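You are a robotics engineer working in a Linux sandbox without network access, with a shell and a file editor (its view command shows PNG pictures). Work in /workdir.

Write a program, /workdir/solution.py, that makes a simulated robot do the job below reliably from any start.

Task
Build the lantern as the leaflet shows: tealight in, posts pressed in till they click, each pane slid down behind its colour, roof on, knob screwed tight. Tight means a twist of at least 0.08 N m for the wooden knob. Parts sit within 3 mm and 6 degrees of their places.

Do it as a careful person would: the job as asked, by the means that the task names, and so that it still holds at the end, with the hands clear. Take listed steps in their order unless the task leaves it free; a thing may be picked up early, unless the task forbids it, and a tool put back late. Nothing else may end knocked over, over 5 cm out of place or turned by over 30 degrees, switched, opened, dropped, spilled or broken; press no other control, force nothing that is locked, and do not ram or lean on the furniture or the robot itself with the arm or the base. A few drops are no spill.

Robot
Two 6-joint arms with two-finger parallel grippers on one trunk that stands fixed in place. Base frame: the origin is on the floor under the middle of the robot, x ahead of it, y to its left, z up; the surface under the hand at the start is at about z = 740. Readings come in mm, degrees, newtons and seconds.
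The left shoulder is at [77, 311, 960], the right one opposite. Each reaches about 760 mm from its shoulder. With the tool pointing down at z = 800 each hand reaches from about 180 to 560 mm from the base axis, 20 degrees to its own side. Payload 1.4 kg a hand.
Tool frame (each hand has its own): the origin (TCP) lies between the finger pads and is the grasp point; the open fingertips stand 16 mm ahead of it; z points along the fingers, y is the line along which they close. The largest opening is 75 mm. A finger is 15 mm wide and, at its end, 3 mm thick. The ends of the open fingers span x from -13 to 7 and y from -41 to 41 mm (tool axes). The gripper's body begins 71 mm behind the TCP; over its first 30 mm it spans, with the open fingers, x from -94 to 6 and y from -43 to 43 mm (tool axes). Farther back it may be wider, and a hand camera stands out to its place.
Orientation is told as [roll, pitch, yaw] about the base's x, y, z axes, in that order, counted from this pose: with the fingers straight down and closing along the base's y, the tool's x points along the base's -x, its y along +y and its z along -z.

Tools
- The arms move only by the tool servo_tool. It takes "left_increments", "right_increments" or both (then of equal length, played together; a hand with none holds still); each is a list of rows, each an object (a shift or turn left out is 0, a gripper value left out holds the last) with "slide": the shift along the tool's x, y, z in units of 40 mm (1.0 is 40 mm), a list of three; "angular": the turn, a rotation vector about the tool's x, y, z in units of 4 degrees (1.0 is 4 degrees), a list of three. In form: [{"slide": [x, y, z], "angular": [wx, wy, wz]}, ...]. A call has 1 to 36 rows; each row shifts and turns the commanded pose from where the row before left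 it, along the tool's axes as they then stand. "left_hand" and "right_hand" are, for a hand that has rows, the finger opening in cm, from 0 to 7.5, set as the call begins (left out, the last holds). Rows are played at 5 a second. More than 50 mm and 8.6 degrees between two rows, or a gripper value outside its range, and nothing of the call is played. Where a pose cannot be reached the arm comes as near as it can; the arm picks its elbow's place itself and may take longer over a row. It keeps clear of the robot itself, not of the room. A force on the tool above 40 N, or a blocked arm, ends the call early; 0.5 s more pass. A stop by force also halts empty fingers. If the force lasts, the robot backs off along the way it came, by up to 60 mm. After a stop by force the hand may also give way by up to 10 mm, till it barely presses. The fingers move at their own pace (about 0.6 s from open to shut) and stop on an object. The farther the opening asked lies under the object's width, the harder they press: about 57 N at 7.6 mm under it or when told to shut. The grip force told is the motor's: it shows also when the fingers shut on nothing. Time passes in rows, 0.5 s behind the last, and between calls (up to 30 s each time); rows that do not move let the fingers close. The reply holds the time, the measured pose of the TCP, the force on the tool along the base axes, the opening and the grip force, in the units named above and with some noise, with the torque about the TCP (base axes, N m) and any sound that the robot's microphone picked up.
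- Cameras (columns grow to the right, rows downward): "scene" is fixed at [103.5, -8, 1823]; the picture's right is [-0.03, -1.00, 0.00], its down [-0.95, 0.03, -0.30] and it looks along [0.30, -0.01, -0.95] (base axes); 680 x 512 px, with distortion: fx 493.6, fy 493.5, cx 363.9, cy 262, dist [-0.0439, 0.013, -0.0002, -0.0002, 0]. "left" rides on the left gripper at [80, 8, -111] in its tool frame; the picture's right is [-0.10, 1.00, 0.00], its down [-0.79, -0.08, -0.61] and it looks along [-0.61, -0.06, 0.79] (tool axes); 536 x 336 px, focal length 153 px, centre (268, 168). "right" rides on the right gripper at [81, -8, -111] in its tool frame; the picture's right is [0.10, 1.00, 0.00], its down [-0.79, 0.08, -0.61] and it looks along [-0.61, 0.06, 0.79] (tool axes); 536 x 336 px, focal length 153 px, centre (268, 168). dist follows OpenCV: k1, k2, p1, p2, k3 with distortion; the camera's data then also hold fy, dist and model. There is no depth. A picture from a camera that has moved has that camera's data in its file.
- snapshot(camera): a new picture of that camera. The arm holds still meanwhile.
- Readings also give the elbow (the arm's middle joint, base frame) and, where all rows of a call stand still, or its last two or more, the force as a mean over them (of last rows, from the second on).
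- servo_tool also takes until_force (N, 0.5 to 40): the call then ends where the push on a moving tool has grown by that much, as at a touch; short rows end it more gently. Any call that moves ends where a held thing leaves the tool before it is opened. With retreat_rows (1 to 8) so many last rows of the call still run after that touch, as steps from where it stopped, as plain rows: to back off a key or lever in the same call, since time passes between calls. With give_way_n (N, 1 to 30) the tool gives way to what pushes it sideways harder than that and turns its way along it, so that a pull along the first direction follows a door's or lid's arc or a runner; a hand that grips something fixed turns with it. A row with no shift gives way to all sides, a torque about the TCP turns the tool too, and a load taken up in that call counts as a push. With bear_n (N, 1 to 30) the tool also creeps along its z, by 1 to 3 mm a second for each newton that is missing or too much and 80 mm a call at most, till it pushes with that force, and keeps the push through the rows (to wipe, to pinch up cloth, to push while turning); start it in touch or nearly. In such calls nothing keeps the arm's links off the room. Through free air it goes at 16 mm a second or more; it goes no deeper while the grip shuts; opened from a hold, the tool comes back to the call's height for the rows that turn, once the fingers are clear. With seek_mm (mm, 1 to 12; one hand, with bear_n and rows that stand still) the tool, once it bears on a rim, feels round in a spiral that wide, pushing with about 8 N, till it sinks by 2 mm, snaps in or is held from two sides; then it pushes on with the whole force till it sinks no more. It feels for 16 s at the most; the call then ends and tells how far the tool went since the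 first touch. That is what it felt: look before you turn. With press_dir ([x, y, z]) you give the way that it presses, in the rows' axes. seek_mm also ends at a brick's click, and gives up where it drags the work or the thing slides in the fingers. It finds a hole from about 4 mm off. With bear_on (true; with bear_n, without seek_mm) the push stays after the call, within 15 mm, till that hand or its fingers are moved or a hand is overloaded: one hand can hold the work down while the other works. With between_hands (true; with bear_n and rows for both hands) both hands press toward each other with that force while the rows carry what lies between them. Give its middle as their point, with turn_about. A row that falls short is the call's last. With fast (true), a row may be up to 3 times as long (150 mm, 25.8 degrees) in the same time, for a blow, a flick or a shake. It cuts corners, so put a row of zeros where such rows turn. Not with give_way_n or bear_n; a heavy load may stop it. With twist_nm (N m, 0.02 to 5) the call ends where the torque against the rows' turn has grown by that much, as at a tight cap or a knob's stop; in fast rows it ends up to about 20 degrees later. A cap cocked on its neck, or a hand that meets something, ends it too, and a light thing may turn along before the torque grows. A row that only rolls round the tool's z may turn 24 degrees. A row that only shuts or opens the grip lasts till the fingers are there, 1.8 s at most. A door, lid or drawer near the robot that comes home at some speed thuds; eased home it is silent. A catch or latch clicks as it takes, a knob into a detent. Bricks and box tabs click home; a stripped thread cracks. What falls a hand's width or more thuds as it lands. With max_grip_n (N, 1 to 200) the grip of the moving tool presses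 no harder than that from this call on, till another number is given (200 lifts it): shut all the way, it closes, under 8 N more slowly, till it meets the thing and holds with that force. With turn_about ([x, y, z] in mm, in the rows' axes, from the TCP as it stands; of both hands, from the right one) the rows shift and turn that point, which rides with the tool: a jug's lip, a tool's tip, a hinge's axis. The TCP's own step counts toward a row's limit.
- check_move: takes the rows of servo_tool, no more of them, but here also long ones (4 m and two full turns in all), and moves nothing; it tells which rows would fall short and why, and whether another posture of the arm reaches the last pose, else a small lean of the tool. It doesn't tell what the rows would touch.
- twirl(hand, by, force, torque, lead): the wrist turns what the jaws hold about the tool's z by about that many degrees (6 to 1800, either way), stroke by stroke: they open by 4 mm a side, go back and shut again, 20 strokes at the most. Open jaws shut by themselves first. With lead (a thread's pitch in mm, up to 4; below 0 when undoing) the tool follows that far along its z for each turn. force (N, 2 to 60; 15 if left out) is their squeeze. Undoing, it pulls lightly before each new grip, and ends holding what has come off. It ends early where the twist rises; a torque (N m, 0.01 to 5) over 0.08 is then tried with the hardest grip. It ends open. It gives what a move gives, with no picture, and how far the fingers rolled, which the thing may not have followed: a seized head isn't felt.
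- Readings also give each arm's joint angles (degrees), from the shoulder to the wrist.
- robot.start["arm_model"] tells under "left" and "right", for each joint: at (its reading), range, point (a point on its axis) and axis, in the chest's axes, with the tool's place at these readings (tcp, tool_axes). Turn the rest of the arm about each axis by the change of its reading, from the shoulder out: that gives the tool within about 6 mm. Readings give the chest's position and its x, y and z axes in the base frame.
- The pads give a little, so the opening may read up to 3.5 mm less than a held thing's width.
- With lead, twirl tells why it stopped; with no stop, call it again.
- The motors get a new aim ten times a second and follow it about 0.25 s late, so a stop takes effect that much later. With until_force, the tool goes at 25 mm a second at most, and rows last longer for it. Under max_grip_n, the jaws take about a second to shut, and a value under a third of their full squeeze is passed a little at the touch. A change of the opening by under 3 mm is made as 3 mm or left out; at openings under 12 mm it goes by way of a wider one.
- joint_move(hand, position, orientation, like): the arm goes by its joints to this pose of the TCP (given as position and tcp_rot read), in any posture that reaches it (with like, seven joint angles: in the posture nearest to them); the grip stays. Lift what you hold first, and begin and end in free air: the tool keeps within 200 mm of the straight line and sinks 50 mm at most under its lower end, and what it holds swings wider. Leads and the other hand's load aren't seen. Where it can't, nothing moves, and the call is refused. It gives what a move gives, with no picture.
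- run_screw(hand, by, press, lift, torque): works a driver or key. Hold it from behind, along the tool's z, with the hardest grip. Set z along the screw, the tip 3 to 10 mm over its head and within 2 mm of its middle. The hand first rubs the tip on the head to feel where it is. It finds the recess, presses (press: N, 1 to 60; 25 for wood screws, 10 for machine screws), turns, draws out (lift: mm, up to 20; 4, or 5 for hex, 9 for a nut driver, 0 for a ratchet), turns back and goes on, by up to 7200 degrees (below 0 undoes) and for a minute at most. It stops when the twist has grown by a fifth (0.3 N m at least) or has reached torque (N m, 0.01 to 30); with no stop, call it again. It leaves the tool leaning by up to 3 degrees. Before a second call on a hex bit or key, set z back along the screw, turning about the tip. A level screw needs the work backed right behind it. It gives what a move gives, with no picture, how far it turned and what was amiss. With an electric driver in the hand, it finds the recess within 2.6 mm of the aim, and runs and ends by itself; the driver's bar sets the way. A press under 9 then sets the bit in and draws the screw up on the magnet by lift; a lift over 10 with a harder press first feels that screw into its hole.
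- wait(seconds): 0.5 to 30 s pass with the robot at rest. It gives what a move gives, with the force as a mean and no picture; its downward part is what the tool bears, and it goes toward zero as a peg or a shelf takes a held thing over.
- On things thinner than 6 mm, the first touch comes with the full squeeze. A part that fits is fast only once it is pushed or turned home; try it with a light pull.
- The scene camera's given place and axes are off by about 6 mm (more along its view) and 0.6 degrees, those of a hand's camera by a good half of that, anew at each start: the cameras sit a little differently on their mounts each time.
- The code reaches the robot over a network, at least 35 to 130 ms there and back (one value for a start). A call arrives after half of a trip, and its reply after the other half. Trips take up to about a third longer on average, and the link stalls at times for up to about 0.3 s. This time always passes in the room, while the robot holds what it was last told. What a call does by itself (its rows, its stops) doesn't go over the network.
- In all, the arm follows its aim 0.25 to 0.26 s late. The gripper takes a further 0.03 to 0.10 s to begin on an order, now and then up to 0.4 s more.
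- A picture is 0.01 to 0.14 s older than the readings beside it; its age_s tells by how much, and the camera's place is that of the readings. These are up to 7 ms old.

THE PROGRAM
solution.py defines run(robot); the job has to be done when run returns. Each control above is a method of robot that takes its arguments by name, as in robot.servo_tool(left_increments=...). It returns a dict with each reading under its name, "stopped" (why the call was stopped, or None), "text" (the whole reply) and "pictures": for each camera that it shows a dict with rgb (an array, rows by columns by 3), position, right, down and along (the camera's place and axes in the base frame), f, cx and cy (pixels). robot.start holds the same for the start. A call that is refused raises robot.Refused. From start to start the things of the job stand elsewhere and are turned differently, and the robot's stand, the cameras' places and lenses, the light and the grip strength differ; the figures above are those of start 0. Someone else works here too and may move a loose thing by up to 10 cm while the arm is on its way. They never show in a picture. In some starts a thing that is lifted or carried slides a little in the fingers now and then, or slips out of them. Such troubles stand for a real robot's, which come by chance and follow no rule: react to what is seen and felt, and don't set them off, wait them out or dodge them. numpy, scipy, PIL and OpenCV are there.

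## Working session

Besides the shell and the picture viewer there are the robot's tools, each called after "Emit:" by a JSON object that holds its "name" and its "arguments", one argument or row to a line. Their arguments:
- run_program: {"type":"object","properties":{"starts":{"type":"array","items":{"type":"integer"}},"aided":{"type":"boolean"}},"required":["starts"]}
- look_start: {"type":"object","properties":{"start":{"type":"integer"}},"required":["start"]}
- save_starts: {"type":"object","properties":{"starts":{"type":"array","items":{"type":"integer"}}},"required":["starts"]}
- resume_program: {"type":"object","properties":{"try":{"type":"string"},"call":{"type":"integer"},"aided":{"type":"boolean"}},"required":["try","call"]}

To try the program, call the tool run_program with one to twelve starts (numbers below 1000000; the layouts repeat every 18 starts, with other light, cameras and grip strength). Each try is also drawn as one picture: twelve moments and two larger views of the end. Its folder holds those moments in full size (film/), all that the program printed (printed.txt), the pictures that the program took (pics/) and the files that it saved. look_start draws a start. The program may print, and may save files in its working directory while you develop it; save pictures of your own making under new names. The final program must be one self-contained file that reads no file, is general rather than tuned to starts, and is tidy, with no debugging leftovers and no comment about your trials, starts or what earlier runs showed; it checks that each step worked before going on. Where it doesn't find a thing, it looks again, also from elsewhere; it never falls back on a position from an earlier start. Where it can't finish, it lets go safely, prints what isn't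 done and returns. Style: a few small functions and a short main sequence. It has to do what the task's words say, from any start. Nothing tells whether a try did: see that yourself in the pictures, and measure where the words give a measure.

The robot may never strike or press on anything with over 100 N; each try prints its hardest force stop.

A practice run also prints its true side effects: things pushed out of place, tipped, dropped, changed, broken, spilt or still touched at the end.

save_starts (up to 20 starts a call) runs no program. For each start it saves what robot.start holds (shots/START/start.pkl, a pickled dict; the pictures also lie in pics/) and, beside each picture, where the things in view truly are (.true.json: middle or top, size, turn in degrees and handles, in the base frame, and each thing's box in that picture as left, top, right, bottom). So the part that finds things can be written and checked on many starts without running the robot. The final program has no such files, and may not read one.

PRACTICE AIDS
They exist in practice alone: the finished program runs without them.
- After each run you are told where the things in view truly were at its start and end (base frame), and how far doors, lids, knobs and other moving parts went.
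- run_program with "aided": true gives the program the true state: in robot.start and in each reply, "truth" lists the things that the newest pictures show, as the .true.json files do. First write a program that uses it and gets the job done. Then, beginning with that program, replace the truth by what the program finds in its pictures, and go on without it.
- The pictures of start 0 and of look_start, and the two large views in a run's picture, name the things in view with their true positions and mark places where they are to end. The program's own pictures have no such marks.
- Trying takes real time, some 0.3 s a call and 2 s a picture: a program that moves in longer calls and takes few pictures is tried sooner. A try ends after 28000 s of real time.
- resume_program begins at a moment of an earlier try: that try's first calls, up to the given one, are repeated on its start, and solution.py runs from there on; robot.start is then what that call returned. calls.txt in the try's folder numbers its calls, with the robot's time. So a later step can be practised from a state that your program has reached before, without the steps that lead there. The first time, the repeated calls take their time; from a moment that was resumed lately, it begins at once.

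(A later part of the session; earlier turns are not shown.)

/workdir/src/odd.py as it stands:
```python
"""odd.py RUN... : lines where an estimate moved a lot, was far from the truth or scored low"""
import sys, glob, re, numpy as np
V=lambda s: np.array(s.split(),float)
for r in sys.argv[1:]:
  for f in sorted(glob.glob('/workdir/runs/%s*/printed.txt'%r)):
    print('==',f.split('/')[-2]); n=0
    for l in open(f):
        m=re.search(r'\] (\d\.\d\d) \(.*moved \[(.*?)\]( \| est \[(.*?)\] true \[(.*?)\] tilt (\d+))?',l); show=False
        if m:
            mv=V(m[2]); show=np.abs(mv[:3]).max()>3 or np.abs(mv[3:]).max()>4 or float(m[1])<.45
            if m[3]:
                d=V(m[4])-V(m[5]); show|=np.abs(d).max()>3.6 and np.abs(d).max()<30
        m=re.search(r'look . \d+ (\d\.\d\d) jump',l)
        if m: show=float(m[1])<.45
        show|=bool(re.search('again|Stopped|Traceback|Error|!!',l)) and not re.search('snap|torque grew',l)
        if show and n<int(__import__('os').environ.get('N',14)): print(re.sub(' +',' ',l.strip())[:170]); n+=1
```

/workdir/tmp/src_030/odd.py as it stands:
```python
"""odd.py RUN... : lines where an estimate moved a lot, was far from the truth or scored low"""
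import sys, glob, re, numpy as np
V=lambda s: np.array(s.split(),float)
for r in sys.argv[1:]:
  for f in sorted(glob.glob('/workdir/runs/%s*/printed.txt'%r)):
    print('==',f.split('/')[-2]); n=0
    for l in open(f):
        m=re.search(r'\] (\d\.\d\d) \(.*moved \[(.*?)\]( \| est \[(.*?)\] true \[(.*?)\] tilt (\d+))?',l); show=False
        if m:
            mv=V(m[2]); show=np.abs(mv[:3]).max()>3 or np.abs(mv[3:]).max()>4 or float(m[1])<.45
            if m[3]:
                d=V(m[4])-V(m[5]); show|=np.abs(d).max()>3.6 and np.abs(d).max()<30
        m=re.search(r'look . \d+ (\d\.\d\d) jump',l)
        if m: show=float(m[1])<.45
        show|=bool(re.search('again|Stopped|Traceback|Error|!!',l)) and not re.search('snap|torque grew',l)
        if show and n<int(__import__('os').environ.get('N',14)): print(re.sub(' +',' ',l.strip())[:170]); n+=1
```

```bash
cd /workdir; N=12 python src/odd.py 034 | cut -c1-150
```

```text
== 034_start20
[43 54s] watch tealight [16, 17] 0.77 (0.63 0.77) moved [ 2.9 -0.1 -1.6 0. -4.7 -0. ] | est [-0.7 -0.1 39.2] true [ 1. 0. 38.] tilt 0
[149 166s] watch post [46, 47] 0.61 (0.50 0.61) moved [ 0.5 -0.2 -5.1 0.2 -0.5 -0.2] | est [-51.4 -44.9 83.3] true [-50. -45. 82.] tilt 1
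[305 348s] watch blue pane [86, 87] 0.63 (0.47 0.63) moved [ 0.2 0.2 4. -0.1 -3.3 0.2] | est [ 1.7 -47.9 162. ] true [ 2. -49. 162.] tilt 2
[367 417s] at_home yellow pane [100, 101] 0.55 () moved [-3.1 1.3 2.4 -0.4 -2.2 0.2] | est [41.5 1.1 51.4] true [45. 0. 49.] tilt 0
[385 442s] watch roof [107] 0.74 (0.74 0.72) moved [ 0. -0.1 -0.6 0. 1.3 -0.3] | est [-56.7 224.2 40.5] true [-53. 224. 39.] tilt 1
no grip takes the knob to its place; trying again
no grip takes the knob to its place; trying again
== 034_start24
[27 34s] confirm tealight [12] 0.86 (0.86 0.89) moved [ 1.7 -2. -2.2 -0.2 0.9 -0.3] | est [ 87.5 -475.9 -23.5] true [ 85. -468. -22.] tilt 0
[29 35s] confirm tealight [13] 0.85 (0.85 0.79) moved [ 0.5 -0.2 -0.2 0.8 -0.6 0.4] | est [ 88. -476.1 -23.6] true [ 85. -468. -22.] tilt 0
[31 36s] confirm tealight [14] 0.80 (0.80 0.73) moved [ 0.3 -0.6 0.2 0.1 -0. -0.1] | est [ 88.3 -476.7 -23.4] true [ 85. -468. -22.] tilt 0
[37 44s] watch tealight [15] 0.86 (0.86 0.86) moved [-0.2 0.1 -0.1 0. -0.1 -0. ] | est [ 87.1 -474.6 9.6] true [ 84. -467. 11.] tilt 0
[346 373s] look r 96 0.19 jump [0. 0. 0. 0. 0. 0.] base [0.3 0.3 0.1]
[347 373s] watch yellow pane [96, 97] 0.25 (0.25 0.32) moved [-1.1 -0.1 -0.2 0.2 -0.3 -0.3] | est [ 49.5 3.4 173.7] true [ 34. -9. 147.] tilt 3
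[428 466s] look l 120 0.00 jump [0. 0. 0. 0. 0. 0.] base [ 0.2 0.6 -0.1]
[431 468s] look l 122 0.00 jump [0. 0. 0. 0. 0. 0.] base [ 0.3 -0. -0. ]
[441 483s] look l 124 0.00 jump [0. 0. 0. 0. 0. 0.] base [ 0.4 -0.3 -0. ]
[572 835s] at_home knob [141, 142] 0.79 () moved [-0.1 0.2 0.1 -4.4 2.1 0.7] | est [ 0.8 -0.9 157.9] true [ 2. -1. 158.] tilt 0
the knob does not sit in its place; trying again
[583 852s] confirm knob [146] 0.52 (0.29 0.52) moved [ 7.7 10.4 -1. 0. 0.1 0.1] | est [ 72.9 318.2 -9.1] true [ 2. -1. 158.] tilt 0
== 034_start26
[152 162s] watch post [46, 47] 0.65 (0.65 0.72) moved [ 0.2 -0.1 -3.1 0.1 1. -0.1] | est [-48.6 -43.6 83.4] true [-48. -44. 84.] tilt 2
[430 468s] confirm knob [121] 0.70 (0.70 0.70) moved [ 0.1 0.6 0. -0.1 0.1 -0.2] | est [ 22.3 373.7 -5.1] true [ 21. 370. -3.] tilt 0
[432 469s] confirm knob [122] 0.61 (0.61 0.60) moved [ 0. 0.4 0. -0. 0. -0.1] | est [ 22.3 374. -5.1] true [ 21. 370. -3.] tilt 0
== 034_start29
[31 37s] look r 14 0.44 jump [-0.1 -0.1 0.2 0. -0. 0.1] base [-0.2 0.8 -0. ]
[46 56s] watch tealight [18, 19] 0.66 (0.50 0.66) moved [-2.1 -0. 4. 0. 0.1 -0. ] | est [ 3.9 0.2 13. ] true [ 3. -1. 13.] tilt 1
[184 196s] watch post [55] 0.80 (0.69 0.80) moved [11.2 -0.5 6.4 0.2 -5. -0.4] | est [ 67.2 316.4 77.9] true [ 65. 316. 80.] tilt 3
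no grip takes the yellow pane to its place; trying again
no grip takes the yellow pane to its place; trying again
no grip takes the yellow pane to its place; trying again
no grip takes the yellow pane to its place; trying again
no grip takes the yellow pane to its place; trying again
no grip takes the yellow pane to its place; trying again
Stopped, as the yellow pane could not be fitted. Not fitted: yellow pane, roof, knob.
== 034_start30
[28 34s] confirm tealight [12] 0.91 (0.91 0.91) moved [-0.3 -1.3 -0.3 -0.1 0.4 -0.3] | est [ -73.2 -469.5 -21.8] true [ -72. -463. -22.] tilt 0
[30 36s] confirm tealight [13] 0.85 (0.85 0.87) moved [-0.6 -0.7 0.3 -0.1 0.4 0.3] | est [ -73.7 -470.2 -21.5] true [ -72. -463. -22.] tilt 0
[32 37s] confirm tealight [14] 0.84 (0.84 0.88) moved [ 0.3 -1.3 0.3 0.8 -0.4 0.1] | est [ -73.4 -471.5 -21.2] true [ -72. -463. -22.] tilt 0
[38 44s] watch tealight [15] 0.90 (0.90 0.89) moved [-0.4 0.3 -0.4 0. -0.5 -0. ] | est [ -73.6 -471.2 13.6] true [ -73. -464. 12.] tilt 0
[75 87s] watch post [26, 27] 0.68 (0.68 0.73) moved [-0.1 -0.1 -3.1 -0.1 0.5 0.1] | est [ 48.7 -37. 82.6] true [ 49. -37. 82.] tilt 1
[226 240s] watch red pane [66, 67] 0.71 (0.54 0.71) moved [ 2.7 -0.1 3.5 -0.3 -1.5 0. ] | est [-42.1 2.5 165.8] true [-42. 2. 165.] tilt 2
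[380 420s] confirm roof [105] 0.61 (0.49 0.61) moved [ 0.4 -3.5 -1.3 -1. 0.4 -0.4] | est [-35.8 214.7 8.2] true [-36. 220. 8.] tilt 0
[382 421s] confirm roof [106] 0.52 (0.52 0.61) moved [-0.6 0.5 0.2 0.6 0.2 -0.1] | est [-36.4 215.2 8.4] true [-36. 220. 8.] tilt 0
[386 426s] watch roof [107] 0.66 (0.40 0.66) moved [ 3.1 0.1 -4.9 -0.1 0.6 0. ] | est [-39.9 222.7 40.7] true [-39. 221. 40.] tilt 1
[427 485s] watch knob [120] 0.67 (0.54 0.67) moved [-4.7 0.1 5.9 0. 54.1 0. ] | est [-56.8 196.3 24.6] true [-56. 198. 27.] tilt 90
the knob sits askew in the fingers; trying again
no grip takes the knob to its place; trying again
== 034_start31
[376 408s] confirm roof [106] 0.73 (0.73 0.73) moved [-1. 0.2 0.1 0.1 -0.1 0.3] | est [-38.8 220.5 9.6] true [-35. 220. 8.] tilt 0
[382 413s] watch roof [107] 0.70 (0.70 0.68) moved [ 0.1 -0.1 -0.9 -0. 0.8 0.2] | est [-44.2 221.6 40.5] true [-40. 220. 39.] tilt 1
[386 422s] look l 108 0.12 jump [0. 0. 0. 0. 0. 0.] base [-0.6 -1.1 0. ]
[403 437s] look l 112 0.20 jump [0. 0. 0. 0. 0. 0.] base [-0.8 -0.9 -0. ]
== 034_start32
no grip takes the yellow pane to its place; trying again
no grip takes the yellow pane to its place; trying again
no grip takes the yellow pane to its place; trying again
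no grip takes the yellow pane to its place; trying again
no grip takes the yellow pane to its place; trying again
no grip takes the yellow pane to its place; trying again
Stopped, as the yellow pane could not be fitted. Not fitted: yellow pane, roof, knob.
== 034_start33
[220 231s] watch red pane [66, 67] 0.66 (0.17 0.66) moved [ 4.6 0.1 5.6 0.3 -3. 0. ] | est [-43.1 -0.8 161.9] true [-43. -1. 161.] tilt 3
[301 324s] watch blue pane [86, 87] 0.61 (0.45 0.61) moved [ 4.3 0.4 7.5 0.2 -3.2 0.2] | est [ 1.5 -44.3 155.3] true [ 2. -45. 155.] tilt 3
[319 345s] watch blue pane [90, 91] 0.60 (0.39 0.60) moved [ 2.8 0.4 5.3 0.2 -0.4 0.2] | est [ 0.8 -44.8 149.7] true [ 1. -45. 149.] tilt 0
no grip takes the yellow pane to its place; trying again
no grip takes the yellow pane to its place; trying again
no grip takes the yellow pane to its place; trying again
no grip takes the yellow pane to its place; trying again
no grip takes the yellow pane to its place; trying again
no grip takes the yellow pane to its place; trying again
Stopped, as the yellow pane could not be fitted. Not fitted: yellow pane, roof, knob.
== 034_start34
[77 93s] watch post [26, 27] 0.70 (0.70 0.76) moved [-0.2 -0.2 -3.2 0. 0.6 -0. ] | est [ 48.5 -36.2 82.9] true [ 49. -36. 82.] tilt 1
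[151 168s] watch post [46, 47] 0.53 (0.53 0.61) moved [-0.1 0. -3.1 -0.3 0.3 0.2] | est [-48.8 -43.5 81.6] true [-49. -44. 81.] tilt 1
no grip takes the yellow pane to its place; trying again
no grip takes the yellow pane to its place; trying again
no grip takes the yellow pane to its place; trying again
no grip takes the yellow pane to its place; trying again
no grip takes the yellow pane to its place; trying again
no grip takes the yellow pane to its place; trying again
Stopped, as the yellow pane could not be fitted. Not fitted: yellow pane, roof, knob.
== 034_start35
[27 36s] confirm tealight [12] 0.91 (0.91 0.91) moved [-2.8 -1.5 3.1 -0.3 -0.4 -0.2] | est [ 51.1 -410. -18.2] true [ 49. -408. -15.] tilt 21
[45 54s] watch tealight [18, 19] 0.41 (0.41 0.49) moved [ 0.2 0. -0.4 0. 0. -0. ] | est [-0.4 1. 17.3] true [-4. 1. 19.] tilt 1
[333 359s] at_home blue pane [90, 91] 0.43 () moved [-0. 0.4 -0.7 -0.5 0.3 -0.8] | est [ 0.4 -43.7 48.3] true [ 1. -44. 49.] tilt 0
== 034_start37
[264 286s] watch blue pane [76, 77] 0.63 (0.42 0.63) moved [ 3.2 -0.3 8.1 0.1 -3.4 -0.3] | est [ 2.4 -46. 157.2] true [ 3. -47. 157.] tilt 2
no grip takes the yellow pane to its place; trying again
no grip takes the yellow pane to its place; trying again
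no grip takes the yellow pane to its place; trying again
no grip takes the yellow pane to its place; trying again
no grip takes the yellow pane to its place; trying again
no grip takes the yellow pane to its place; trying again
Stopped, as the yellow pane could not be fitted. Not fitted: yellow pane, roof, knob.
== 034_start40
[78 91s] watch post [26, 27] 0.75 (0.56 0.75) moved [ 2.6 0.3 -4.9 -0.1 -0.7 0.2] | est [ 37.4 -44.7 78.2] true [ 38. -44. 77.] tilt 1
[384 422s] watch roof [107] 0.72 (0.72 0.71) moved [ 0.3 0.1 -1.1 -0. 1.2 -0.2] | est [-44.3 220.9 41.4] true [-40. 221. 40.] tilt 1
[413 453s] confirm knob [116] 0.00 (0.00 0.00) moved [ 0. -0. 0. 0. 0. 0.] | est [ 35.1 438.5 -16.6] true [ 93. 455. -16.] tilt 90
the knob is not where it was; trying again
[421 464s] confirm knob [119] 0.76 (0.76 0.79) moved [-1.5 1.6 -0.4 0.2 0. 0.3] | est [ 91.6 461.3 -17.3] true [ 93. 455. -16.] tilt 90
[423 466s] confirm knob [120] 0.79 (0.79 0.71) moved [ 0.2 0.9 -0.7 0.3 -0. -0.1] | est [ 91.8 462.2 -18. ] true [ 93. 455. -16.] tilt 90
[425 467s] confirm knob [121] 0.78 (0.78 0.88) moved [ 0.3 0.1 -0.5 0.3 0. 0.2] | est [ 92.1 462.3 -18.6] true [ 93. 455. -16.] tilt 90
[430 472s] watch knob [122] 0.71 (0.71 0.76) moved [-0.8 -0.1 -1. 0. -0.2 -0. ] | est [ 92.7 461.2 18. ] true [ 92. 454. 20.] tilt 90
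[433 478s] look l 123 0.00 jump [0. 0. 0. 0. 0. 0.] base [ 0.4 -0. -0.3]
[436 480s] look l 125 0.00 jump [0. 0. 0. 0. 0. 0.] base [ 0.4 -0.7 -0.2]
[445 487s] look l 127 0.00 jump [0. 0. 0. 0. 0. 0.] base [ 0.4 -0.8 -0.2]
[448 489s] look l 129 0.00 jump [0. 0. 0. 0. 0. 0.] base [ 0.5 -0.7 -0.1]
```

```bash
cd /workdir/src; wc -l *.py; cat a_geo.py b_vis.py
```

```text
  100 a_geo.py
  196 b_vis.py
  112 c_kit.py
  318 d_arm.py
  175 e_find.py
  316 f_job.py
   46 lv.py
   16 odd.py
   14 offline.py
   60 plantest.py
    2 sub.py
  123 z_dev.py
 1478 total
"""Builds the lantern: tealight in, posts clicked home, panes behind their colours, roof on, knob screwed tight.

The hands' readings are off by millimetres and degrees, so every picture of a hand's camera is matched against a
model of the kit. That tells where the hand truly is, where the parts lie and how they sit in the fingers.
"""
from contextlib import suppress
from dataclasses import dataclass
from functools import lru_cache

import cv2
import numpy as np
from scipy.linalg import block_diag
from scipy.optimize import linear_sum_assignment
from scipy.spatial import ConvexHull
from scipy.spatial.transform import Rotation


class Trouble(Exception):
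    """A step did not work out."""


# ------------------------------------------------------------------ geometry (mm, degrees, 4 x 4 poses)

DOWN = np.diag([-1.0, 1.0, -1.0])


def rot(vector):
    return Rotation.from_rotvec(vector, degrees=True).as_matrix()


def pose(R=np.eye(3), p=(0, 0, 0)):
    T = np.eye(4)
    T[:3, :3], T[:3, 3] = R, p
    return T


def shift(x=0, y=0, z=0):
    return pose(p=(x, y, z))


def spin(degrees):
    return pose(rot([0, 0, degrees]))


def pitch(degrees):
    return pose(rot([0, degrees, 0]))


def nudge(x):
    """The pose for a shift and a rotation vector, or one pose for each row of them."""
    T = np.tile(np.eye(4), x.shape[:-1] + (1, 1))
    T[..., :3, :3], T[..., :3, 3] = rot(x[..., 3:]), x[..., :3]
    return T


def inv(T):
    return pose(T[:3, :3].T, -T[:3, :3].T @ T[:3, 3])


def gap(A, B):
    """Shift and turn from pose A to pose B, along A's axes."""
    D = inv(A) @ B
    return np.r_[D[:3, 3], Rotation.from_matrix(D[:3, :3]).as_rotvec(degrees=True)]


def apply(T, points):
    return np.asarray(points, float) @ T[:3, :3].T + T[:3, 3]


def norm(v):
    return np.linalg.norm(v, axis=-1)


def unit(v):
    return v / (norm(v)[..., None] + 1e-9)


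def grid(*axes):
    return np.stack(np.meshgrid(*axes, indexing="ij"), -1).reshape(-1, len(axes)).astype(float)


def variances(*deviations):
    return np.diag(np.square(deviations, dtype=float))


def tool(yaw, lean, p=(0, 0, 0)):
    """Fingers down, leaned forward about the closing line, then turned about the vertical."""
    return pose(rot([0, 0, yaw]) @ rot([0, -lean, 0]) @ DOWN, p)


def box(centre, size):
    return grid(*[(-.5, .5)] * 3) * size + centre


def lathe(*rings, n=24):
    """Points of a round body, given as (radius, height) pairs."""
    a = np.arange(n) * 2 * np.pi / n
    return np.vstack([np.c_[r * np.cos(a), r * np.sin(a), np.full(n, z)] for r, z in rings])


# ------------------------------------------------------------------ shapes and pictures

# Each material's red, green and blue, and how far its hue and its brightness may stray.
COLOURS = {name: np.array(values) for name, values in dict(
    red=(145, 35, 27, .15, .8), green=(43, 105, 52, .10, .8), blue=(38, 58, 125, .12, .8),
    yellow=(175, 137, 20, .09, .7), slate=(92, 92, 90, .05, .7), inlay=(205, 165, 100, .05, .5),
    wood=(150, 116, 75, .05, .6), walnut=(48, 33, 22, .09, .75), brass=(120, 85, 26, .075, .9),
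    copper=(140, 90, 33, .065, .8), wax=(185, 152, 58, .055, .8), finger=(38, 36, 33, .07, .75)).items()}


def edge_samples(hull, step):
    """Along a convex hull's edges: place, step to the next sample and the normals of the two faces."""
    for face, others in enumerate(hull.neighbors):
        for corner, other in enumerate(others):
            n1, n2 = hull.equations[[face, other], :3]
            if face < other and n1 @ n2 < 0.9999:
                a, b = hull.points[np.delete(hull.simplices[face], corner)]
                n = min(int(np.ceil(norm(b - a) / step - 0.07)), 50)
                yield from (np.concatenate([a + (b - a) * (k + .5) / n, (b - a) / n, n1, n2]) for k in range(n))


class Shape:
    """Convex pieces (points, colour, kind) with samples along their edges.

    A "body" shows its outline and hides what is behind it; a "patch" is flat paint,
    a "line" a thin painted line, and a "block" only hides and stands in the way.
    """

    def __init__(self, *pieces, step=3.0, glare=0.0, plain=False, swell=0.3):
        self.solids, drawn, rim = [], [], []
        self.swell = swell      # by about this many pixels, blur and shine may set its outline off all round
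        self.plain = plain      # all of one colour: no edge shows against the shape itself
        self.glare = glare      # a shiny face that is seen more flatly than this only mirrors the room
        for points, colour, kind in pieces:
            solid = kind in ("body", "block")
            hull = ConvexHull(points if solid else np.vstack([points, points + [0, 0, 0.01]]))
            samples = list(edge_samples(hull, step))
            if solid:
                self.solids.append(np.unique(hull.equations.round(4), axis=0))
                rim += [*points, *[s[:3] for s in samples[::2]]]
            if kind != "block":
                drawn += [np.r_[s, points.mean(0), COLOURS[colour], kind == "line"] for s in samples]
        drawn, self.rim = np.reshape(drawn, (-1, 21)), np.array(rim)
        self.point, self.along, self.n1, self.n2, self.inside = np.split(drawn[:, :15], 5, axis=1)
        self.colour, self.line = drawn[:, 15:20], drawn[:, 20] > 0
        self.middle, self.size = (self.rim.max(0) + self.rim.min(0)) / 2, np.ptp(self.rim, axis=0)

    def hides(self, eye, points):
        """Which points lie behind this shape, seen from the eye (all in the shape's frame)."""
        hidden, end = np.zeros(len(points), bool), 1 - 3 / norm(points - eye)
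        for planes in self.solids:
            rate = (points - eye) @ planes[:, :3].T + 1e-9
            t = -(planes[:, :3] @ eye + planes[:, 3] + 0.05) / rate
            hidden |= np.where(rate < 0, t, 0).max(1).clip(0) < np.minimum(np.where(rate > 0, t, 1).min(1), end)
        return hidden

    def distance(self, points, far=60.0):
        """About how near the nearest of the points comes; below 0 it is inside."""
        points = points[(np.abs(points - self.middle) < self.size / 2 + far).all(1)]
        if not len(points):
            return far
        return min((points @ planes[:, :3].T + planes[:, 3]).max(1).min() for planes in self.solids)


def clearance(a, A, b, B):
    """The gap between shape a at pose A and shape b at pose B."""
    return min(b.distance(apply(inv(B) @ A, a.rim)), a.distance(apply(inv(A) @ B, b.rim)))


def likeness(rgb, colour):
    """1 where a pixel has this material's hue, in light or shade; towards 0 elsewhere."""
    total, wanted = rgb.sum(-1) + 15, colour[..., :3].sum(-1) + 15
    hue = norm((rgb + 5) / total[..., None] - (colour[..., :3] + 5) / wanted[..., None])
    return 1 / (1 + (hue / colour[..., 3]) ** 4 + (np.log(total / wanted) / colour[..., 4]) ** 4)


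class View:
    """One picture of a hand's camera: "read" is the camera's pose as told, T its true pose in the kit's frame."""

    def __init__(self, picture, gain=1.0):
        self.rgb = (picture["rgb"] * gain).astype(np.float32)
        self.light = ((self.rgb / 255 + 0.055) / 1.055) ** 2.4
        self.f, self.centre = picture["f"], np.array([picture["cx"], picture["cy"]]) - 0.5
        axes = np.array([picture["right"], picture["down"], picture["along"]]).T
        self.read = pose(Rotation.from_matrix(axes).as_matrix(), picture["position"])
        self.T, self.blockers, self.maps = self.read, [], {}

    def pixels(self, points):
        return points[..., :2] / np.maximum(points[..., 2:], 1.0) * self.f + self.centre

    def sample(self, image, uv):
        flat = uv.reshape(-1, uv.shape[-2], 2).astype(np.float32)
        out = cv2.remap(image, flat[..., 0], flat[..., 1], cv2.INTER_LINEAR, borderMode=cv2.BORDER_REPLICATE)
        return out.reshape(uv.shape[:-1] + image.shape[2:])

    def like(self, colour):
        """The picture's likeness to a material, a little blurred."""
        if tuple(colour) not in self.maps:
            self.maps[tuple(colour)] = cv2.GaussianBlur(likeness(self.rgb, colour).astype(np.float32), (0, 0), 1)
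        return self.maps[tuple(colour)]

    def shows(self, points, but=None):
        """Which points (camera frame) are in the picture and not behind a known thing."""
        uv = self.pixels(points)
        seen = (points[:, 2] > 20) & (uv > 3).all(1) & (uv < np.array(self.rgb.shape[1::-1]) - 4).all(1)
        for owner, shape, T in self.blockers:
            if owner is not but and seen.any():
                back = inv(T)
                seen[seen] = ~shape.hides(back[:3, 3], apply(back, points[seen]))
        return seen

    def mask(self, points):
        """Look for no edges in front of these points (kit frame)."""
        points = apply(inv(self.T), points)
        self.blockers.append((self, Shape((np.vstack([0.2 * points, 0.3 * points]), None, "block")), np.eye(4)))

    def outline(self, shape, T, owner):
        """The shape's visible outline samples at pose T (camera frame): index, inward normal, weight."""
        eye = inv(T)[:3, 3]
        ray = unit(shape.point - eye)
        index = np.flatnonzero(((ray * shape.n1).sum(1) + shape.glare) * ((ray * shape.n2).sum(1) + shape.glare) < 0)
        index = index[self.shows(apply(T, shape.point[index]), owner) & ~shape.hides(eye, shape.point[index])]
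        if shape.plain:
            across = unit(np.cross(ray[index], shape.along[index]))
            across *= np.sign((across * (shape.point - shape.inside)[index]).sum(1))[:, None]
            index = index[~shape.hides(eye, eye + 3 * (shape.point[index] + across - eye))]
        point, along = apply(T, shape.point[index]), shape.along[index] @ T[:3, :3].T
        step = self.pixels(point + along / 2) - self.pixels(point - along / 2)
        normal = unit(step[:, ::-1] * [1, -1])
        inward = self.pixels(point + unit(apply(T, shape.inside[index]) - point)) - self.pixels(point)
        return index, normal * np.sign((normal * inward).sum(1))[:, None], np.minimum(norm(step) / 3, 1)

    def edges(self, uv, normal, colour, line, reach):
        """How far along each normal the piece's edge lies, and how clearly it shows (0 to 1)."""
        s = np.arange(-reach - 2.5, reach + 2.51, 0.5)
        at = uv[:, None] + s[:, None] * normal[:, None]
        light, like = self.sample(self.light, at), likeness(self.sample(self.rgb, at), colour[:, None])
        level = light[:, 4:-4]
        step = norm(light[:, 6:-2] - light[:, 2:-6])
        ridge = (level - (light[:, 7:-1] + light[:, 1:-7]) / 2).sum(2)
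        size = np.where(line[:, None], ridge, step)
        fits = np.where(line[:, None], 1, like[:, 8:] * (1 - 0.8 * like[:, :-8]))
        score = (fits * np.clip(size / (norm(level) + 0.01), 0, 0.5) * np.exp(-.5 * (s[4:-4] / reach) ** 2))[:, 1:-1]
        score *= (size[:, 1:-1] >= size[:, :-2]) & (size[:, 1:-1] >= size[:, 2:])
        k, i = score.argmax(1) + 1, np.arange(len(uv))
        a, b, c = size[i, k - 1], size[i, k], size[i, k + 1]
        offset = s[k + 4] + 0.25 * np.clip((a - c) / np.minimum(a - 2 * b + c, -1e-9), -1, 1)
        return offset, np.clip((score.max(1) - 0.03) / 0.15, 0, 1)


def fit(terms, prior, x, reaches=(4, 3, 2, 1.5, 1.5), doubt=0.0):
    """Move parameters x until the outlines lie on the pictures' edges.

    terms(x) lists (view, shape, pose in the camera, owner); prior is the covariance of x.
    One more parameter lets all outlines swell or shrink a little.
    Returns x, its covariance and the share of the outline that was found, less a little for an unlikely x.
    """
    known, x = np.linalg.inv(block_diag(prior, terms(x)[0][1].swell ** 2)), np.r_[x, 0]
    for reach in reaches:
        moved = [terms(x[:-1] + 0.01 * e) for e in np.eye(len(prior))]
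        rows = [np.zeros((0, len(x) + 3))]
        for n, (view, shape, T, owner) in enumerate(terms(x[:-1])):
            index, normal, weight = view.outline(shape, T, owner)
            if len(index):
                point = shape.point[index]
                uv = view.pixels(apply(T, point))
                offset, clear = view.edges(uv, normal, shape.colour[index], shape.line[index], reach)
                slope = [((view.pixels(apply(m[n][2], point)) - uv) * normal).sum(1) / 0.01 for m in moved]
                filled = ~shape.line[index]
                rows.append(np.c_[offset - x[-1] * filled, clear, weight, np.array(slope).T, filled])
        rows = np.vstack(rows)
        (offset, clear, weight), J, dx = rows[:, :3].T, rows[:, 3:], np.zeros(len(x))
        for scale in (2, 1.5, 1, 1, 1, 1):
            w = clear * weight / (1 + ((offset - J @ dx) / (scale * reach / 4.5)) ** 2) / 0.5 ** 2
            information = J.T @ (J * w[:, None]) + known
            dx = np.linalg.solve(information, J.T @ (w * offset) - known @ x)
        x = x + dx
    found = weight * np.minimum(1.3 * clear, 1) * (np.abs(offset - J @ dx) < 0.8)
    return x[:-1], np.linalg.inv(information)[:-1, :-1], found.sum() / (weight.sum() + 3) - max(x @ known @ x - 6, 0) * doubt


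def search(view, shape, T, candidates, owner):
    """How well each candidate pose (camera frame, turned much like T) has the shape's colours inside its outline."""
    index, normal, weight = view.outline(shape, T, owner)
    keep = np.flatnonzero(~shape.line[index])
    keep = keep[::1 + len(keep) // 150]
    index, normal, weight = index[keep], normal[keep], weight[keep]
    uv = view.pixels(shape.point[index] @ candidates[:, :3, :3].transpose(0, 2, 1) + candidates[:, None, :3, 3])
    score = np.zeros(len(candidates))
    for colour in np.unique(shape.colour[index], axis=0):
        own = (shape.colour[index] == colour).all(1)
        inside, outside = (view.sample(view.like(colour), uv[:, own] + side * normal[own]) for side in (2, -2))
        score += (inside - outside).clip(0) @ weight[own]
    return score / (weight.sum() + 3)
```

```bash
cd /workdir/src; cat c_kit.py d_arm.py
```

```text
# ------------------------------------------------------------------ the kit and the hand
# The kit's frame stays with the board. Its origin is the middle of the lantern base's top as first seen;
# z is up and x points away from the robot.

TABLE_HEIGHT = 740.0                # about, in the robot's frame
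BOARD_TOP, TABLE_TOP = -20.0, -29.0
SOCKET = 44.15                      # the posts stand at +-SOCKET in x and y
BAR = 57.3                          # the middle of a colour bar
PANE_COLOURS = ("red", "green", "blue", "yellow")
POST_RACK = [(68.0, 135.0 + 60 * k) for k in range(4)]
PANE_RACK = [(55.2, -160.0), (55.2, -270.0), (-45.0, -165.0), (-45.0, -275.0)]

BOARD = Shape((box([0, 0.5, -24.5], [209.7, 800, 9]), "wood", "body"),
              (box([68.2, 226, -13.9], [35.7, 221, 12.2]), "walnut", "body"),
              *[(box([x, y, -12.2], [19.6, 79.5, 15.6]), "walnut", "body") for x, y in PANE_RACK])
# What the hands keep off: the table, the leaflet behind the board and the room beyond the board's left end.
SURROUNDINGS = Shape((box([0, 0, TABLE_TOP - 30], [1400, 1800, 60]), None, "block"),
                     (np.vstack([box([255, 40, TABLE_TOP], [250, 420, 0]), box([340, 40, 240], [80, 420, 0])]), None, "block"),
                     (box([-50, 650, 0], [360, 290, 80]), None, "block"))
TRUNK = Shape((box([0, 0, 1000], [220, 800, 800]), None, "block"))     # in the robot's frame


def base_shape(sides):
    """The slate base; sides names its colour bars counter-clockwise from +x."""
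    pieces = [(box([0, 0, -10], [136, 136, 20]), "slate", "body"), (lathe((22.8, 0.2), n=48), "inlay", "line")]
    for k, colour in enumerate(sides):
        pieces += [(apply(spin(90 * k), box([BAR, 0, 0.2], [16, 60, 0])), colour, "patch"),
                   (apply(spin(90 * k), box([SOCKET, SOCKET, 0.2], [14, 14, 0])), "inlay", "line")]
    return Shape(*pieces)


def ground(points):
    """The height of the base, the board or the table under these points."""
    off = np.abs(points[..., :2])
    return np.select([(off < 68).all(-1), (off < BOARD.size[:2] / 2).all(-1)], [0, BOARD_TOP], TABLE_TOP)


@dataclass
class Kind:
    """How one kind of part looks and is handled; poses are in the part's frame, with z along its axis."""
    shape: Shape
    colour: str
    symmetry: float     # it looks the same after this turn about its axis
    rests: list         # the attitudes in which it may be found
    grips: list         # the tool's poses for holding it, the better ones first
    width: float        # the fingers' opening as they hold it
    opening: float      # and as they come and go
    squeeze: float      # N
    entry: float        # this high above its place it first meets it
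    lift: float = 36.0  # the fingers come and go straight up, by this much
    tilt: float = 2.0   # how far it may lean at rest


def turned(step, end, attitude=np.eye(4)):
    return [spin(a) @ attitude for a in np.arange(0, end, step)]


TEALIGHT = Kind(
    Shape((lathe((19.5, 0), (19.5, 14.5)), "wax", "block"), (lathe((18.9, 14.6), n=32), "wax", "patch"), swell=1),
    "wax", 20, [np.eye(4)], [tool(0, 25, (-5, 0, 23)), tool(0, 12, (-2, 0, 23)), tool(0, 35, (-7, 0, 22.4))],
    width=38, opening=62, squeeze=15, entry=5, tilt=12)
POST = Kind(
    Shape((box([0, 0, 50], [16, 16, 100]), "brass", "body"), (box([0, 0, -4], [10, 10, 8]), "brass", "body"), plain=True),
    "brass", 90, turned(15, 360, pitch(90)),
    [tool(0, lean, (-2, 0, 68)) for lean in (50, 40, 60)] + [tool(0, lean, (-10, 0, z)) @ spin(roll) for roll in (0, 180)
                                                             for lean, z in ((65, 72), (78, 78), (90, 86))],
    width=15.3, opening=40, squeeze=200, entry=9, lift=56)
PANES = {colour: Kind(
    Shape((box([0, 0, 49], [3, 78, 98]), colour, "body"), glare=0.12), colour, 180,
    turned(15, 360, pitch(90)), [tool(90, lean, (0, y, 72)) for lean, y in ((35, 0), (43, 6), (27, -3), (50, 12), (18, -8))],
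    width=2.1, opening=30, squeeze=200, entry=100, lift=50) for colour in PANE_COLOURS}
ROOF = Kind(
    Shape((np.vstack([box([0, 0, 3.5], [114, 114, 7]), box([0, 0, 29], [34, 34, 0])]), "copper", "body"),
          (lathe((15, 29), (15, 47)), "copper", "body"), (lathe((2.5, 47), (2.5, 57), n=8), "copper", "block"), glare=0.28),
    "copper", 90,
    turned(10, 90), [spin(yaw) @ tool(0, 50, (-4, 0, 44)) for yaw in (0, 20, -20, 45)],
    width=28.6, opening=55, squeeze=200, entry=6)
KNOB = Kind(
    Shape((lathe((13, 0), (13, 14)), "walnut", "body"),
          (lathe(*[(13 * np.cos(a), 21 + 13 * np.sin(a)) for a in np.radians(np.arange(-30, 90, 15))]), "walnut", "body"),
          plain=True),
    "walnut", 15, [np.eye(4)] + turned(15, 360, pitch(90)),
    [tool(0, 40, (-3, 0, 19.5)), tool(0, 60, (-6, 0, 14)), tool(0, 75, (-6, 0, 12)), tool(0, 88, (-6, 0, 11)),
     tool(0, 90, (-6, 0, 19)) @ spin(180), tool(0, 88, (-12, 0, 13)), tool(0, 90, (-12, 0, 17)) @ spin(180)],
    width=25, opening=39, squeeze=30, entry=3)

# A finger's cross-sections: z, front x, back x, inner y and outer y (beyond half the opening).
FINGER = np.array([[15.5, 5.1, -5.3, 0.1, 3.1], [5, 5.5, -14.8, 0.1, 4.4], [-6, 5.9, -23.7, 0.3, 5.7],
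                   [-23, 7.1, -38.1, 1.2, 10.2], [-40, 7, -52.1, 2, 17.9], [-60, 8, -72, 2.5, 24.5],
                   [-71, 8, -92, 2.5, 25]])


def finger_pieces(opening, kind, grow=0.0, sections=FINGER):
    pieces = []
    for side in (1, -1):
        cuts = [[[x + dx, side * (opening / 2 + y + dy), z + grow] for x, dx, y, dy in (
            (front, grow, inner, -grow), (front, grow, outer, grow), (back, -grow, inner, -grow), (back, -grow, inner, grow + .5))]
            for z, front, back, inner, outer in sections]
        pieces += [(np.array(a + b), "finger", kind) for a, b in zip(cuts, cuts[1:])]
    return pieces


@lru_cache(None)
def hand_shape(opening, camera_side=0):
    """The hand as it hides things from its own camera or, with that camera and its stalk, as it takes up room."""
    body = [box([-44, 0, -86], [104, 100, 42]), box([-45, 0, -180], [76, 76, 160])]
    if camera_side:
        camera = np.array([86.7, 8.7 * camera_side, -119.7])
        body += [apply(pitch(-37.7), box(0, 28)) + camera, np.vstack([box(camera, 14), box([-20, 0, -130], 14)])]
    return Shape(*finger_pieces(opening, "block", 0 if camera_side else 1.5), *[(b, None, "block") for b in body], step=5)


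# ------------------------------------------------------------------ the arms

DETOURS = [(0, 0, 40), (0, 0, 80), (-50, 0, 40), (-50, 0, 100), (0, 50, 50), (-110, 0, 50), (-40, -50, 50), (0, 0, 140)]


class Kinematics:
    JOINTS = [0, 1, 3, 4, 5, 6]

    def __init__(self, start, side):
        model, chest = start["arm_model"][side], np.array(start["chest position"])
        self.at, self.range, self.point, self.axis = (np.array(model[k], float)[self.JOINTS]
                                                      for k in ("at", "range", "point", "axis"))
        self.point, self.axis = self.point + chest, unit(self.axis)
        self.range[2, 0] = 20       # the arm never straightens its elbow more than this
        self.easy = self.range + [12, -12]
        self.home = pose(Rotation.from_matrix(np.array(model["tool_axes"]).T).as_matrix(), chest + model["tcp"])

    def forward(self, q):
        """The tool's pose, and how it shifts and turns along its own axes for a degree of each joint."""
        T, points, axes = np.eye(4), [], []
        for point, axis, R in zip(self.point, self.axis, rot(self.axis * (q - self.at)[:, None])):
            points.append(apply(T, point))
            axes.append(T[:3, :3] @ axis)
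            T = T @ pose(R, point - R @ point)
        T = T @ self.home
        shifts = np.radians(np.cross(axes, T[:3, 3] - np.array(points)))
        return T, np.hstack([shifts @ T[:3, :3], np.array(axes) @ T[:3, :3]]).T

    def solve(self, goal, q):
        """Joint angles for a pose and the degrees left to the nearest limit (below 0: out of reach)."""
        scale = np.array([1, 1, 1, 4, 4, 4.0])
        for _ in range(20):
            T, J = self.forward(q)
            error, J = gap(T, goal) * scale, J * scale[:, None]
            if norm(error) < 0.1:
                return q, min((q - self.range[:, 0]).min(), (self.range[:, 1] - q).min())
            step = np.linalg.solve(J.T @ J + 0.05 * np.eye(6), J.T @ error)
            q = np.clip(q + step * min(1, 30 / np.abs(step).max()), *self.range.T)
        return q, -norm(error)


class Drift:
    """Learns how the true tool pose differs from its reading: joint offsets, a misplaced kit and a smooth rest."""

    def __init__(self):
        self.seen = []

    @staticmethod
    def causes(T, J):
        R, kit = T[:3, :3], np.zeros((6, 6))
        kit[:3, :3], kit[3:, 3:] = R.T, R.T
        kit[:3, 3:] = R.T @ np.radians(np.cross(np.eye(3), T[:3, 3])).T
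        return np.hstack([J * [1, 1, 1.2, 2, 2, 3], kit * [12, 12, 5, .3, .3, 3], np.diag([1.5, 1.5, 1.5, .5, .5, .5])])

    @staticmethod
    def covariance(q1, causes1, q2, causes2):
        near = np.exp(-.5 * (norm(q1[:, None] - q2) / 30) ** 2)
        return causes1 @ causes2.T + np.kron(near, variances(1, 1, 1, .2, .2, .2))

    def add(self, q, causes, error, spread):
        self.seen = self.seen[:4] + self.seen[4:][-45:] + [(q, causes, error, spread)]
        q, causes, error, spread = zip(*self.seen)
        self.q, self.all_causes = np.array(q), np.vstack(causes)
        play = np.r_[np.full(len(q) - 1, 0.4), 0.15] ** 2
        noise = block_diag(*spread) + np.kron(np.diag(play), variances(1, 1, 1, .25, .25, .25))
        self.inverse = np.linalg.inv(self.covariance(self.q, self.all_causes, self.q, self.all_causes) + noise)
        self.weights = self.inverse @ np.concatenate(error)

    def predict(self, q, causes):
        own = self.covariance(q[None], causes, q[None], causes)
        if not self.seen:
            return np.zeros(6), own
        cross = self.covariance(q[None], causes, self.q, self.all_causes)
        return cross @ self.weights, own - cross @ self.inverse @ cross.T


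class Arm:
    """One arm and its camera. Poses given to it are true poses in the kit's frame."""

    def __init__(self, robot, side, bench):
        self.robot, self.side, self.bench = robot, side, bench
        self.sign = 1 if side == "left" else -1
        self.kin, self.drift = Kinematics(robot.start, side), Drift()
        self.clicked = False
        self.note(robot.start)
        self.command, self.opening, self.gains = self.reading, 75, []
        self.mount = self.given_mount = inv(self.reading) @ View(robot.start["pictures"][side]).read

    def note(self, reply):
        turn = Rotation.from_euler("xyz", reply[self.side + "_tcp_rot"], degrees=True).as_matrix()
        self.reading = pose(turn @ DOWN, reply[self.side + "_position"])
        self.q = np.array(reply[self.side + "_joint angles"])[Kinematics.JOINTS]
        self.width, self.reply = reply[self.side + "_grip_width"], reply
        self.clicked |= "snap" in reply.get("text", "")

    def estimate(self, reading, q):
        """The reading in the kit's frame, what may set the tool off it, and by how much (mean and covariance)."""
        T = inv(self.bench.frame) @ reading
        causes = Drift.causes(T, self.kin.forward(q)[1])
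        return (T, causes) + self.drift.predict(q, causes)

    def truly(self, reading, q):
        T, _, error, _ = self.estimate(reading, q)
        return T @ nudge(error)

    @property
    def T(self):
        return self.truly(self.reading, self.q)

    @property
    def lag(self):
        """How far the tool stays above its aim: friction, and whatever it bears on."""
        return self.reading[2, 3] - self.command[2, 3]

    @property
    def other(self):
        return self.bench.right if self is self.bench.left else self.bench.left

    @property
    def load(self):
        return next((part for part in self.bench.parts if part.carrier is self), None)

    def aim(self, goal):
        """The reading at which the tool truly is at the goal, its joint angles and their margin."""
        reading, q = self.bench.frame @ goal, self.kin.at
        for _ in range(3):
            q, margin = self.kin.solve(reading, q)
            if margin < -60:
                break
            reading = self.bench.frame @ goal @ inv(nudge(self.estimate(reading, q)[2]))
        return reading, q, margin

    def room(self, T, opening, but=None, load=None):
        """How far the hand at pose T, and its load, stay from everything else."""
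        own = [(hand_shape(round(opening), self.sign), T)] + ([(load.shape, T @ load.local)] if load else [])
        things = [(SURROUNDINGS, np.eye(4)), (TRUNK, inv(self.bench.frame))]
        things += [(p.shape, p.T) for p in self.bench.known() if p not in (but, load)]
        other = hand_shape(round(self.other.width), -self.sign), self.other.T
        return min(min(clearance(*mine, *other) - 25, *[clearance(*mine, *thing) for thing in things]) for mine in own)

    def effort(self, goals, opening, but=None, slack=0):
        """How awkward these poses are, from want of room or of reach; infinite where they cannot be had."""
        room = margin = 30
        for goal in goals:
            room = min(room, self.room(goal, opening, but) + slack)
            margin = min(margin, self.aim(goal)[2] + slack) if room > -1 else 0
            if margin < 2:
                return np.inf
        return 6 * np.exp(-room / 2.5) + 15 / margin

    def play(self, waypoints, step=30.0, turn=7.0, rest=0, **options):
        """Run the commanded pose through the waypoints (readings) in straight pieces."""
        path = [self.command]
        for goal in waypoints:
            start, d = path[-1], gap(path[-1], goal)
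            n = int(np.ceil(max(norm(d[:3]) / step, norm(d[3:]) / turn, 1e-3)))
            path += [start @ nudge(d * (k + 1) / n) for k in range(n)]
        path += [path[-1]] * rest
        options[self.side + "_hand"] = self.opening / 10
        for k in range(0, len(path) - 1, 36):
            part = path[k:k + 37]
            rows = [{"slide": (d[:3] / 40).tolist(), "angular": (d[3:] / 4).tolist()} for d in map(gap, part, part[1:])]
            try:
                reply = self.robot.servo_tool(**{self.side + "_increments": rows}, **options)
            except self.robot.Refused as refusal:
                raise Trouble(f"a move of the {self.side} arm was refused ({refusal})") from None
            self.note(reply)
            self.other.note(reply)
            short = "out of reach" in reply["text"]
            self.command = self.reading if short or reply["stopped"] else part[-1]
            if short or reply["stopped"] and "twist_nm" not in options:
                raise Trouble(f"the {self.side} arm " + ("cannot reach its aim" if short else "met something"))

    def line(self, *goals, **options):
        self.play([self.aim(goal)[0] for goal in goals], **options)

    def swing(self, q):
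        """Go by the joints, so that every pose on the way is within reach."""
        steps = np.linspace(self.q, q, int(np.abs(q - self.q).max() / 6) + 2)[1:]
        self.play([self.kin.forward(s)[0] for s in steps], step=45, turn=8.4)

    def scout(self, stops):
        """Along a way through these joint angles: the stretch, the pose and the share of the wanted room that it lacks."""
        stretch, steps = zip(*[(k + 1, q) for k, (a, b) in enumerate(zip(stops, stops[1:]))
                               for q in np.linspace(a, b, int(np.abs(b - a).max() / 3) + 2)])
        path = np.array([self.truly(self.kin.forward(q)[0], q) for q in steps])
        room = np.array([self.room(T, max(self.opening, self.width), load=self.load) for T in path])
        wanted = np.minimum(*[room[k] - 2 + 0.2 * norm(path[:, :3, 3] - path[k, :3, 3]) for k in (0, -1)]).clip(max=20)
        return stops, stretch, path, ((wanted - room) / wanted.clip(5)).clip(0)

    def travel(self, goal):
        """Go to the goal directly or, where things stand in the way, over and round them."""
        _, end, margin = self.aim(goal)
        stops, stretch, path, lack = self.scout([self.q, end])
        for _ in range(3):
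            ways, k = [(stops, stretch, path, lack)], lack.argmax()
            for x, y, z in DETOURS:
                if ways[-1][-1].max() > 0.1:
                    via = np.clip(self.aim(shift(x, y * self.sign, z) @ path[k])[1], *self.kin.easy.T)
                    ways.append(self.scout(stops[:stretch[k]] + [via] + stops[stretch[k]:]))
            stops, stretch, path, lack = min(ways, key=lambda way: norm(way[-1].clip(0.1) - 0.1))
        if margin < 0 or lack.max() > 0.6:
            raise Trouble(f"the {self.side} arm finds no free way")
        for q in stops[1:]:
            self.swing(q)

    def settle(self, goal, within=0.7):
        """Trim the command until friction no longer keeps the tool off the goal."""
        for _ in range(3):
            error = gap(self.T, goal)
            if norm(error[:3]) > within or norm(error[3:]) > within:
                self.play([self.command @ nudge(0.7 * error)])

    def ease(self):
        """Stop pushing."""
        if norm(gap(self.command, self.reading)) > 0.1:
            self.play([self.reading], step=5)

    def fingers(self, opening, **options):
        self.opening = opening
        self.play([], rest=5, **options)

    def snapshot(self):
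        view = View(self.robot.snapshot(camera=self.side)["pictures"][self.side], np.median(self.gains or [1], axis=0))
        self.reading = view.read @ inv(self.given_mount)
        return view

    def find_fingers(self, views):
        """The camera sits a little off its given place: measure by how much from the fingers' outline."""
        fingers, given = Shape(*finger_pieces(self.width, "body", sections=FINGER[:5]), step=2), inv(self.given_mount)
        tries = grid(*[np.arange(-8, 8.1, 1.6)] * 2, np.arange(-18, 18.1, 3), [0], [0], [0])
        x = tries[sum(search(view, fingers, given, nudge(tries) @ given, self) for view in views).argmax(), :3]
        x, _, found = fit(lambda x: [(view, fingers, shift(*x) @ given, self) for view in views], variances(3, 3, 6), x)
        self.mount = self.given_mount @ shift(*-x)
        return found > 0.25

    def furnish(self, view, camera):
        """Give a picture its camera's pose, and tell it what may hide things in it."""
        view.T, hands = camera, {self: inv(self.mount), self.other: inv(camera) @ self.other.T}
        view.blockers = [(arm, hand_shape(round(arm.width)), T) for arm, T in hands.items()]
        view.blockers += [(p, p.shape, hands[p.carrier] @ p.local if p.carrier in hands else inv(camera) @ p.T)
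                          for p in self.bench.known()]

    def locate(self, view):
        """Find where the camera and the lantern's base stand from the kit's edges, and learn from it."""
        T, causes, error, spread = self.estimate(self.reading, self.q)
        board, base, x = self.bench.board, self.bench.base, np.zeros(9)
        prior = block_diag(4 * spread + variances(1, 1, 1, .3, .3, .3), base.spread)

        def camera(x):
            return T @ nudge(error + x[:6]) @ self.mount

        def base_pose(x):
            return base.T @ shift(x[6], x[7]) @ spin(x[8])

        def terms(x):
            return [(view, BOARD, inv(camera(x)), board), (view, base.shape, inv(camera(x)) @ base_pose(x), base)]

        self.furnish(view, camera(x))
        if np.trace(spread[3:, 3:]) > 1:
            turns = nudge(grid([0], [0], [0], *[np.arange(-7, 7.1)] * 2, np.arange(-6, 6.1, 2)))
            best = turns[sum(search(view, shape, P, turns @ P, owner) for _, shape, P, owner in terms(x)).argmax()]
            x[:6] = gap(T, camera(x) @ inv(best) @ inv(self.mount)) - error
            x = fit(terms, prior, x, (7, 6, 5, 4))[0]
            self.furnish(view, camera(x))
        x, spread, view.found = fit(terms, prior, x)
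        if view.found > 0.35:
            self.drift.add(self.q, causes, error + x[:6], spread[:6, :6])
            base.local, base.spread = base_pose(x), spread[6:, 6:] + variances(.3, .3, .2)
        self.furnish(view, self.T @ self.mount)
        return view

    def balance(self, view):
        """The board's wood tells this camera's colour cast and brightness."""
        wood = apply(inv(view.T), grid(np.arange(-90, 91, 15), np.arange(-390, 391, 15), [BOARD_TOP]))
        wood = view.pixels(wood[view.shows(wood)])
        if len(wood) > 60 and view.found > 0.35:
            gain = COLOURS["wood"][:3] / np.median(view.sample(view.rgb, wood), 0)
            self.gains.append(gain * np.median(self.gains or [1], axis=0))

    def look(self):
        view = self.locate(self.snapshot())
        self.balance(view)
        return view


class Part:
    """A thing that rides with its carrier (the base or a hand) or stands by itself; its pose is None till it is found."""

    def __init__(self, name, shape, T=None, kind=None, home=None):
        self.name, self.shape, self.kind, self.home = name, shape, kind, home
        self.carrier, self.local, self.spread = None, T, variances(1, 1, 1, 1, 1, 1)
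        self.source = self.grip = None      # where and how it was last taken

    @property
    def T(self):
        return self.carrier.T @ self.local if self.carrier else self.local

    @property
    def is_pane(self):
        return self.kind.colour in PANE_COLOURS

    def put(self, T, carrier=None):
        self.carrier, self.local = carrier, inv(carrier.T) @ T if carrier else T


class Bench:
    """The two arms and what is known of the kit."""

    def __init__(self, robot):
        self.frame, self.parts = np.eye(4), []
        self.board, self.base = Part("board", BOARD, np.eye(4)), None
        self.left, self.right = Arm(robot, "left", self), Arm(robot, "right", self)

    def known(self):
        return [part for part in [self.board, self.base] + self.parts if part.local is not None]
```

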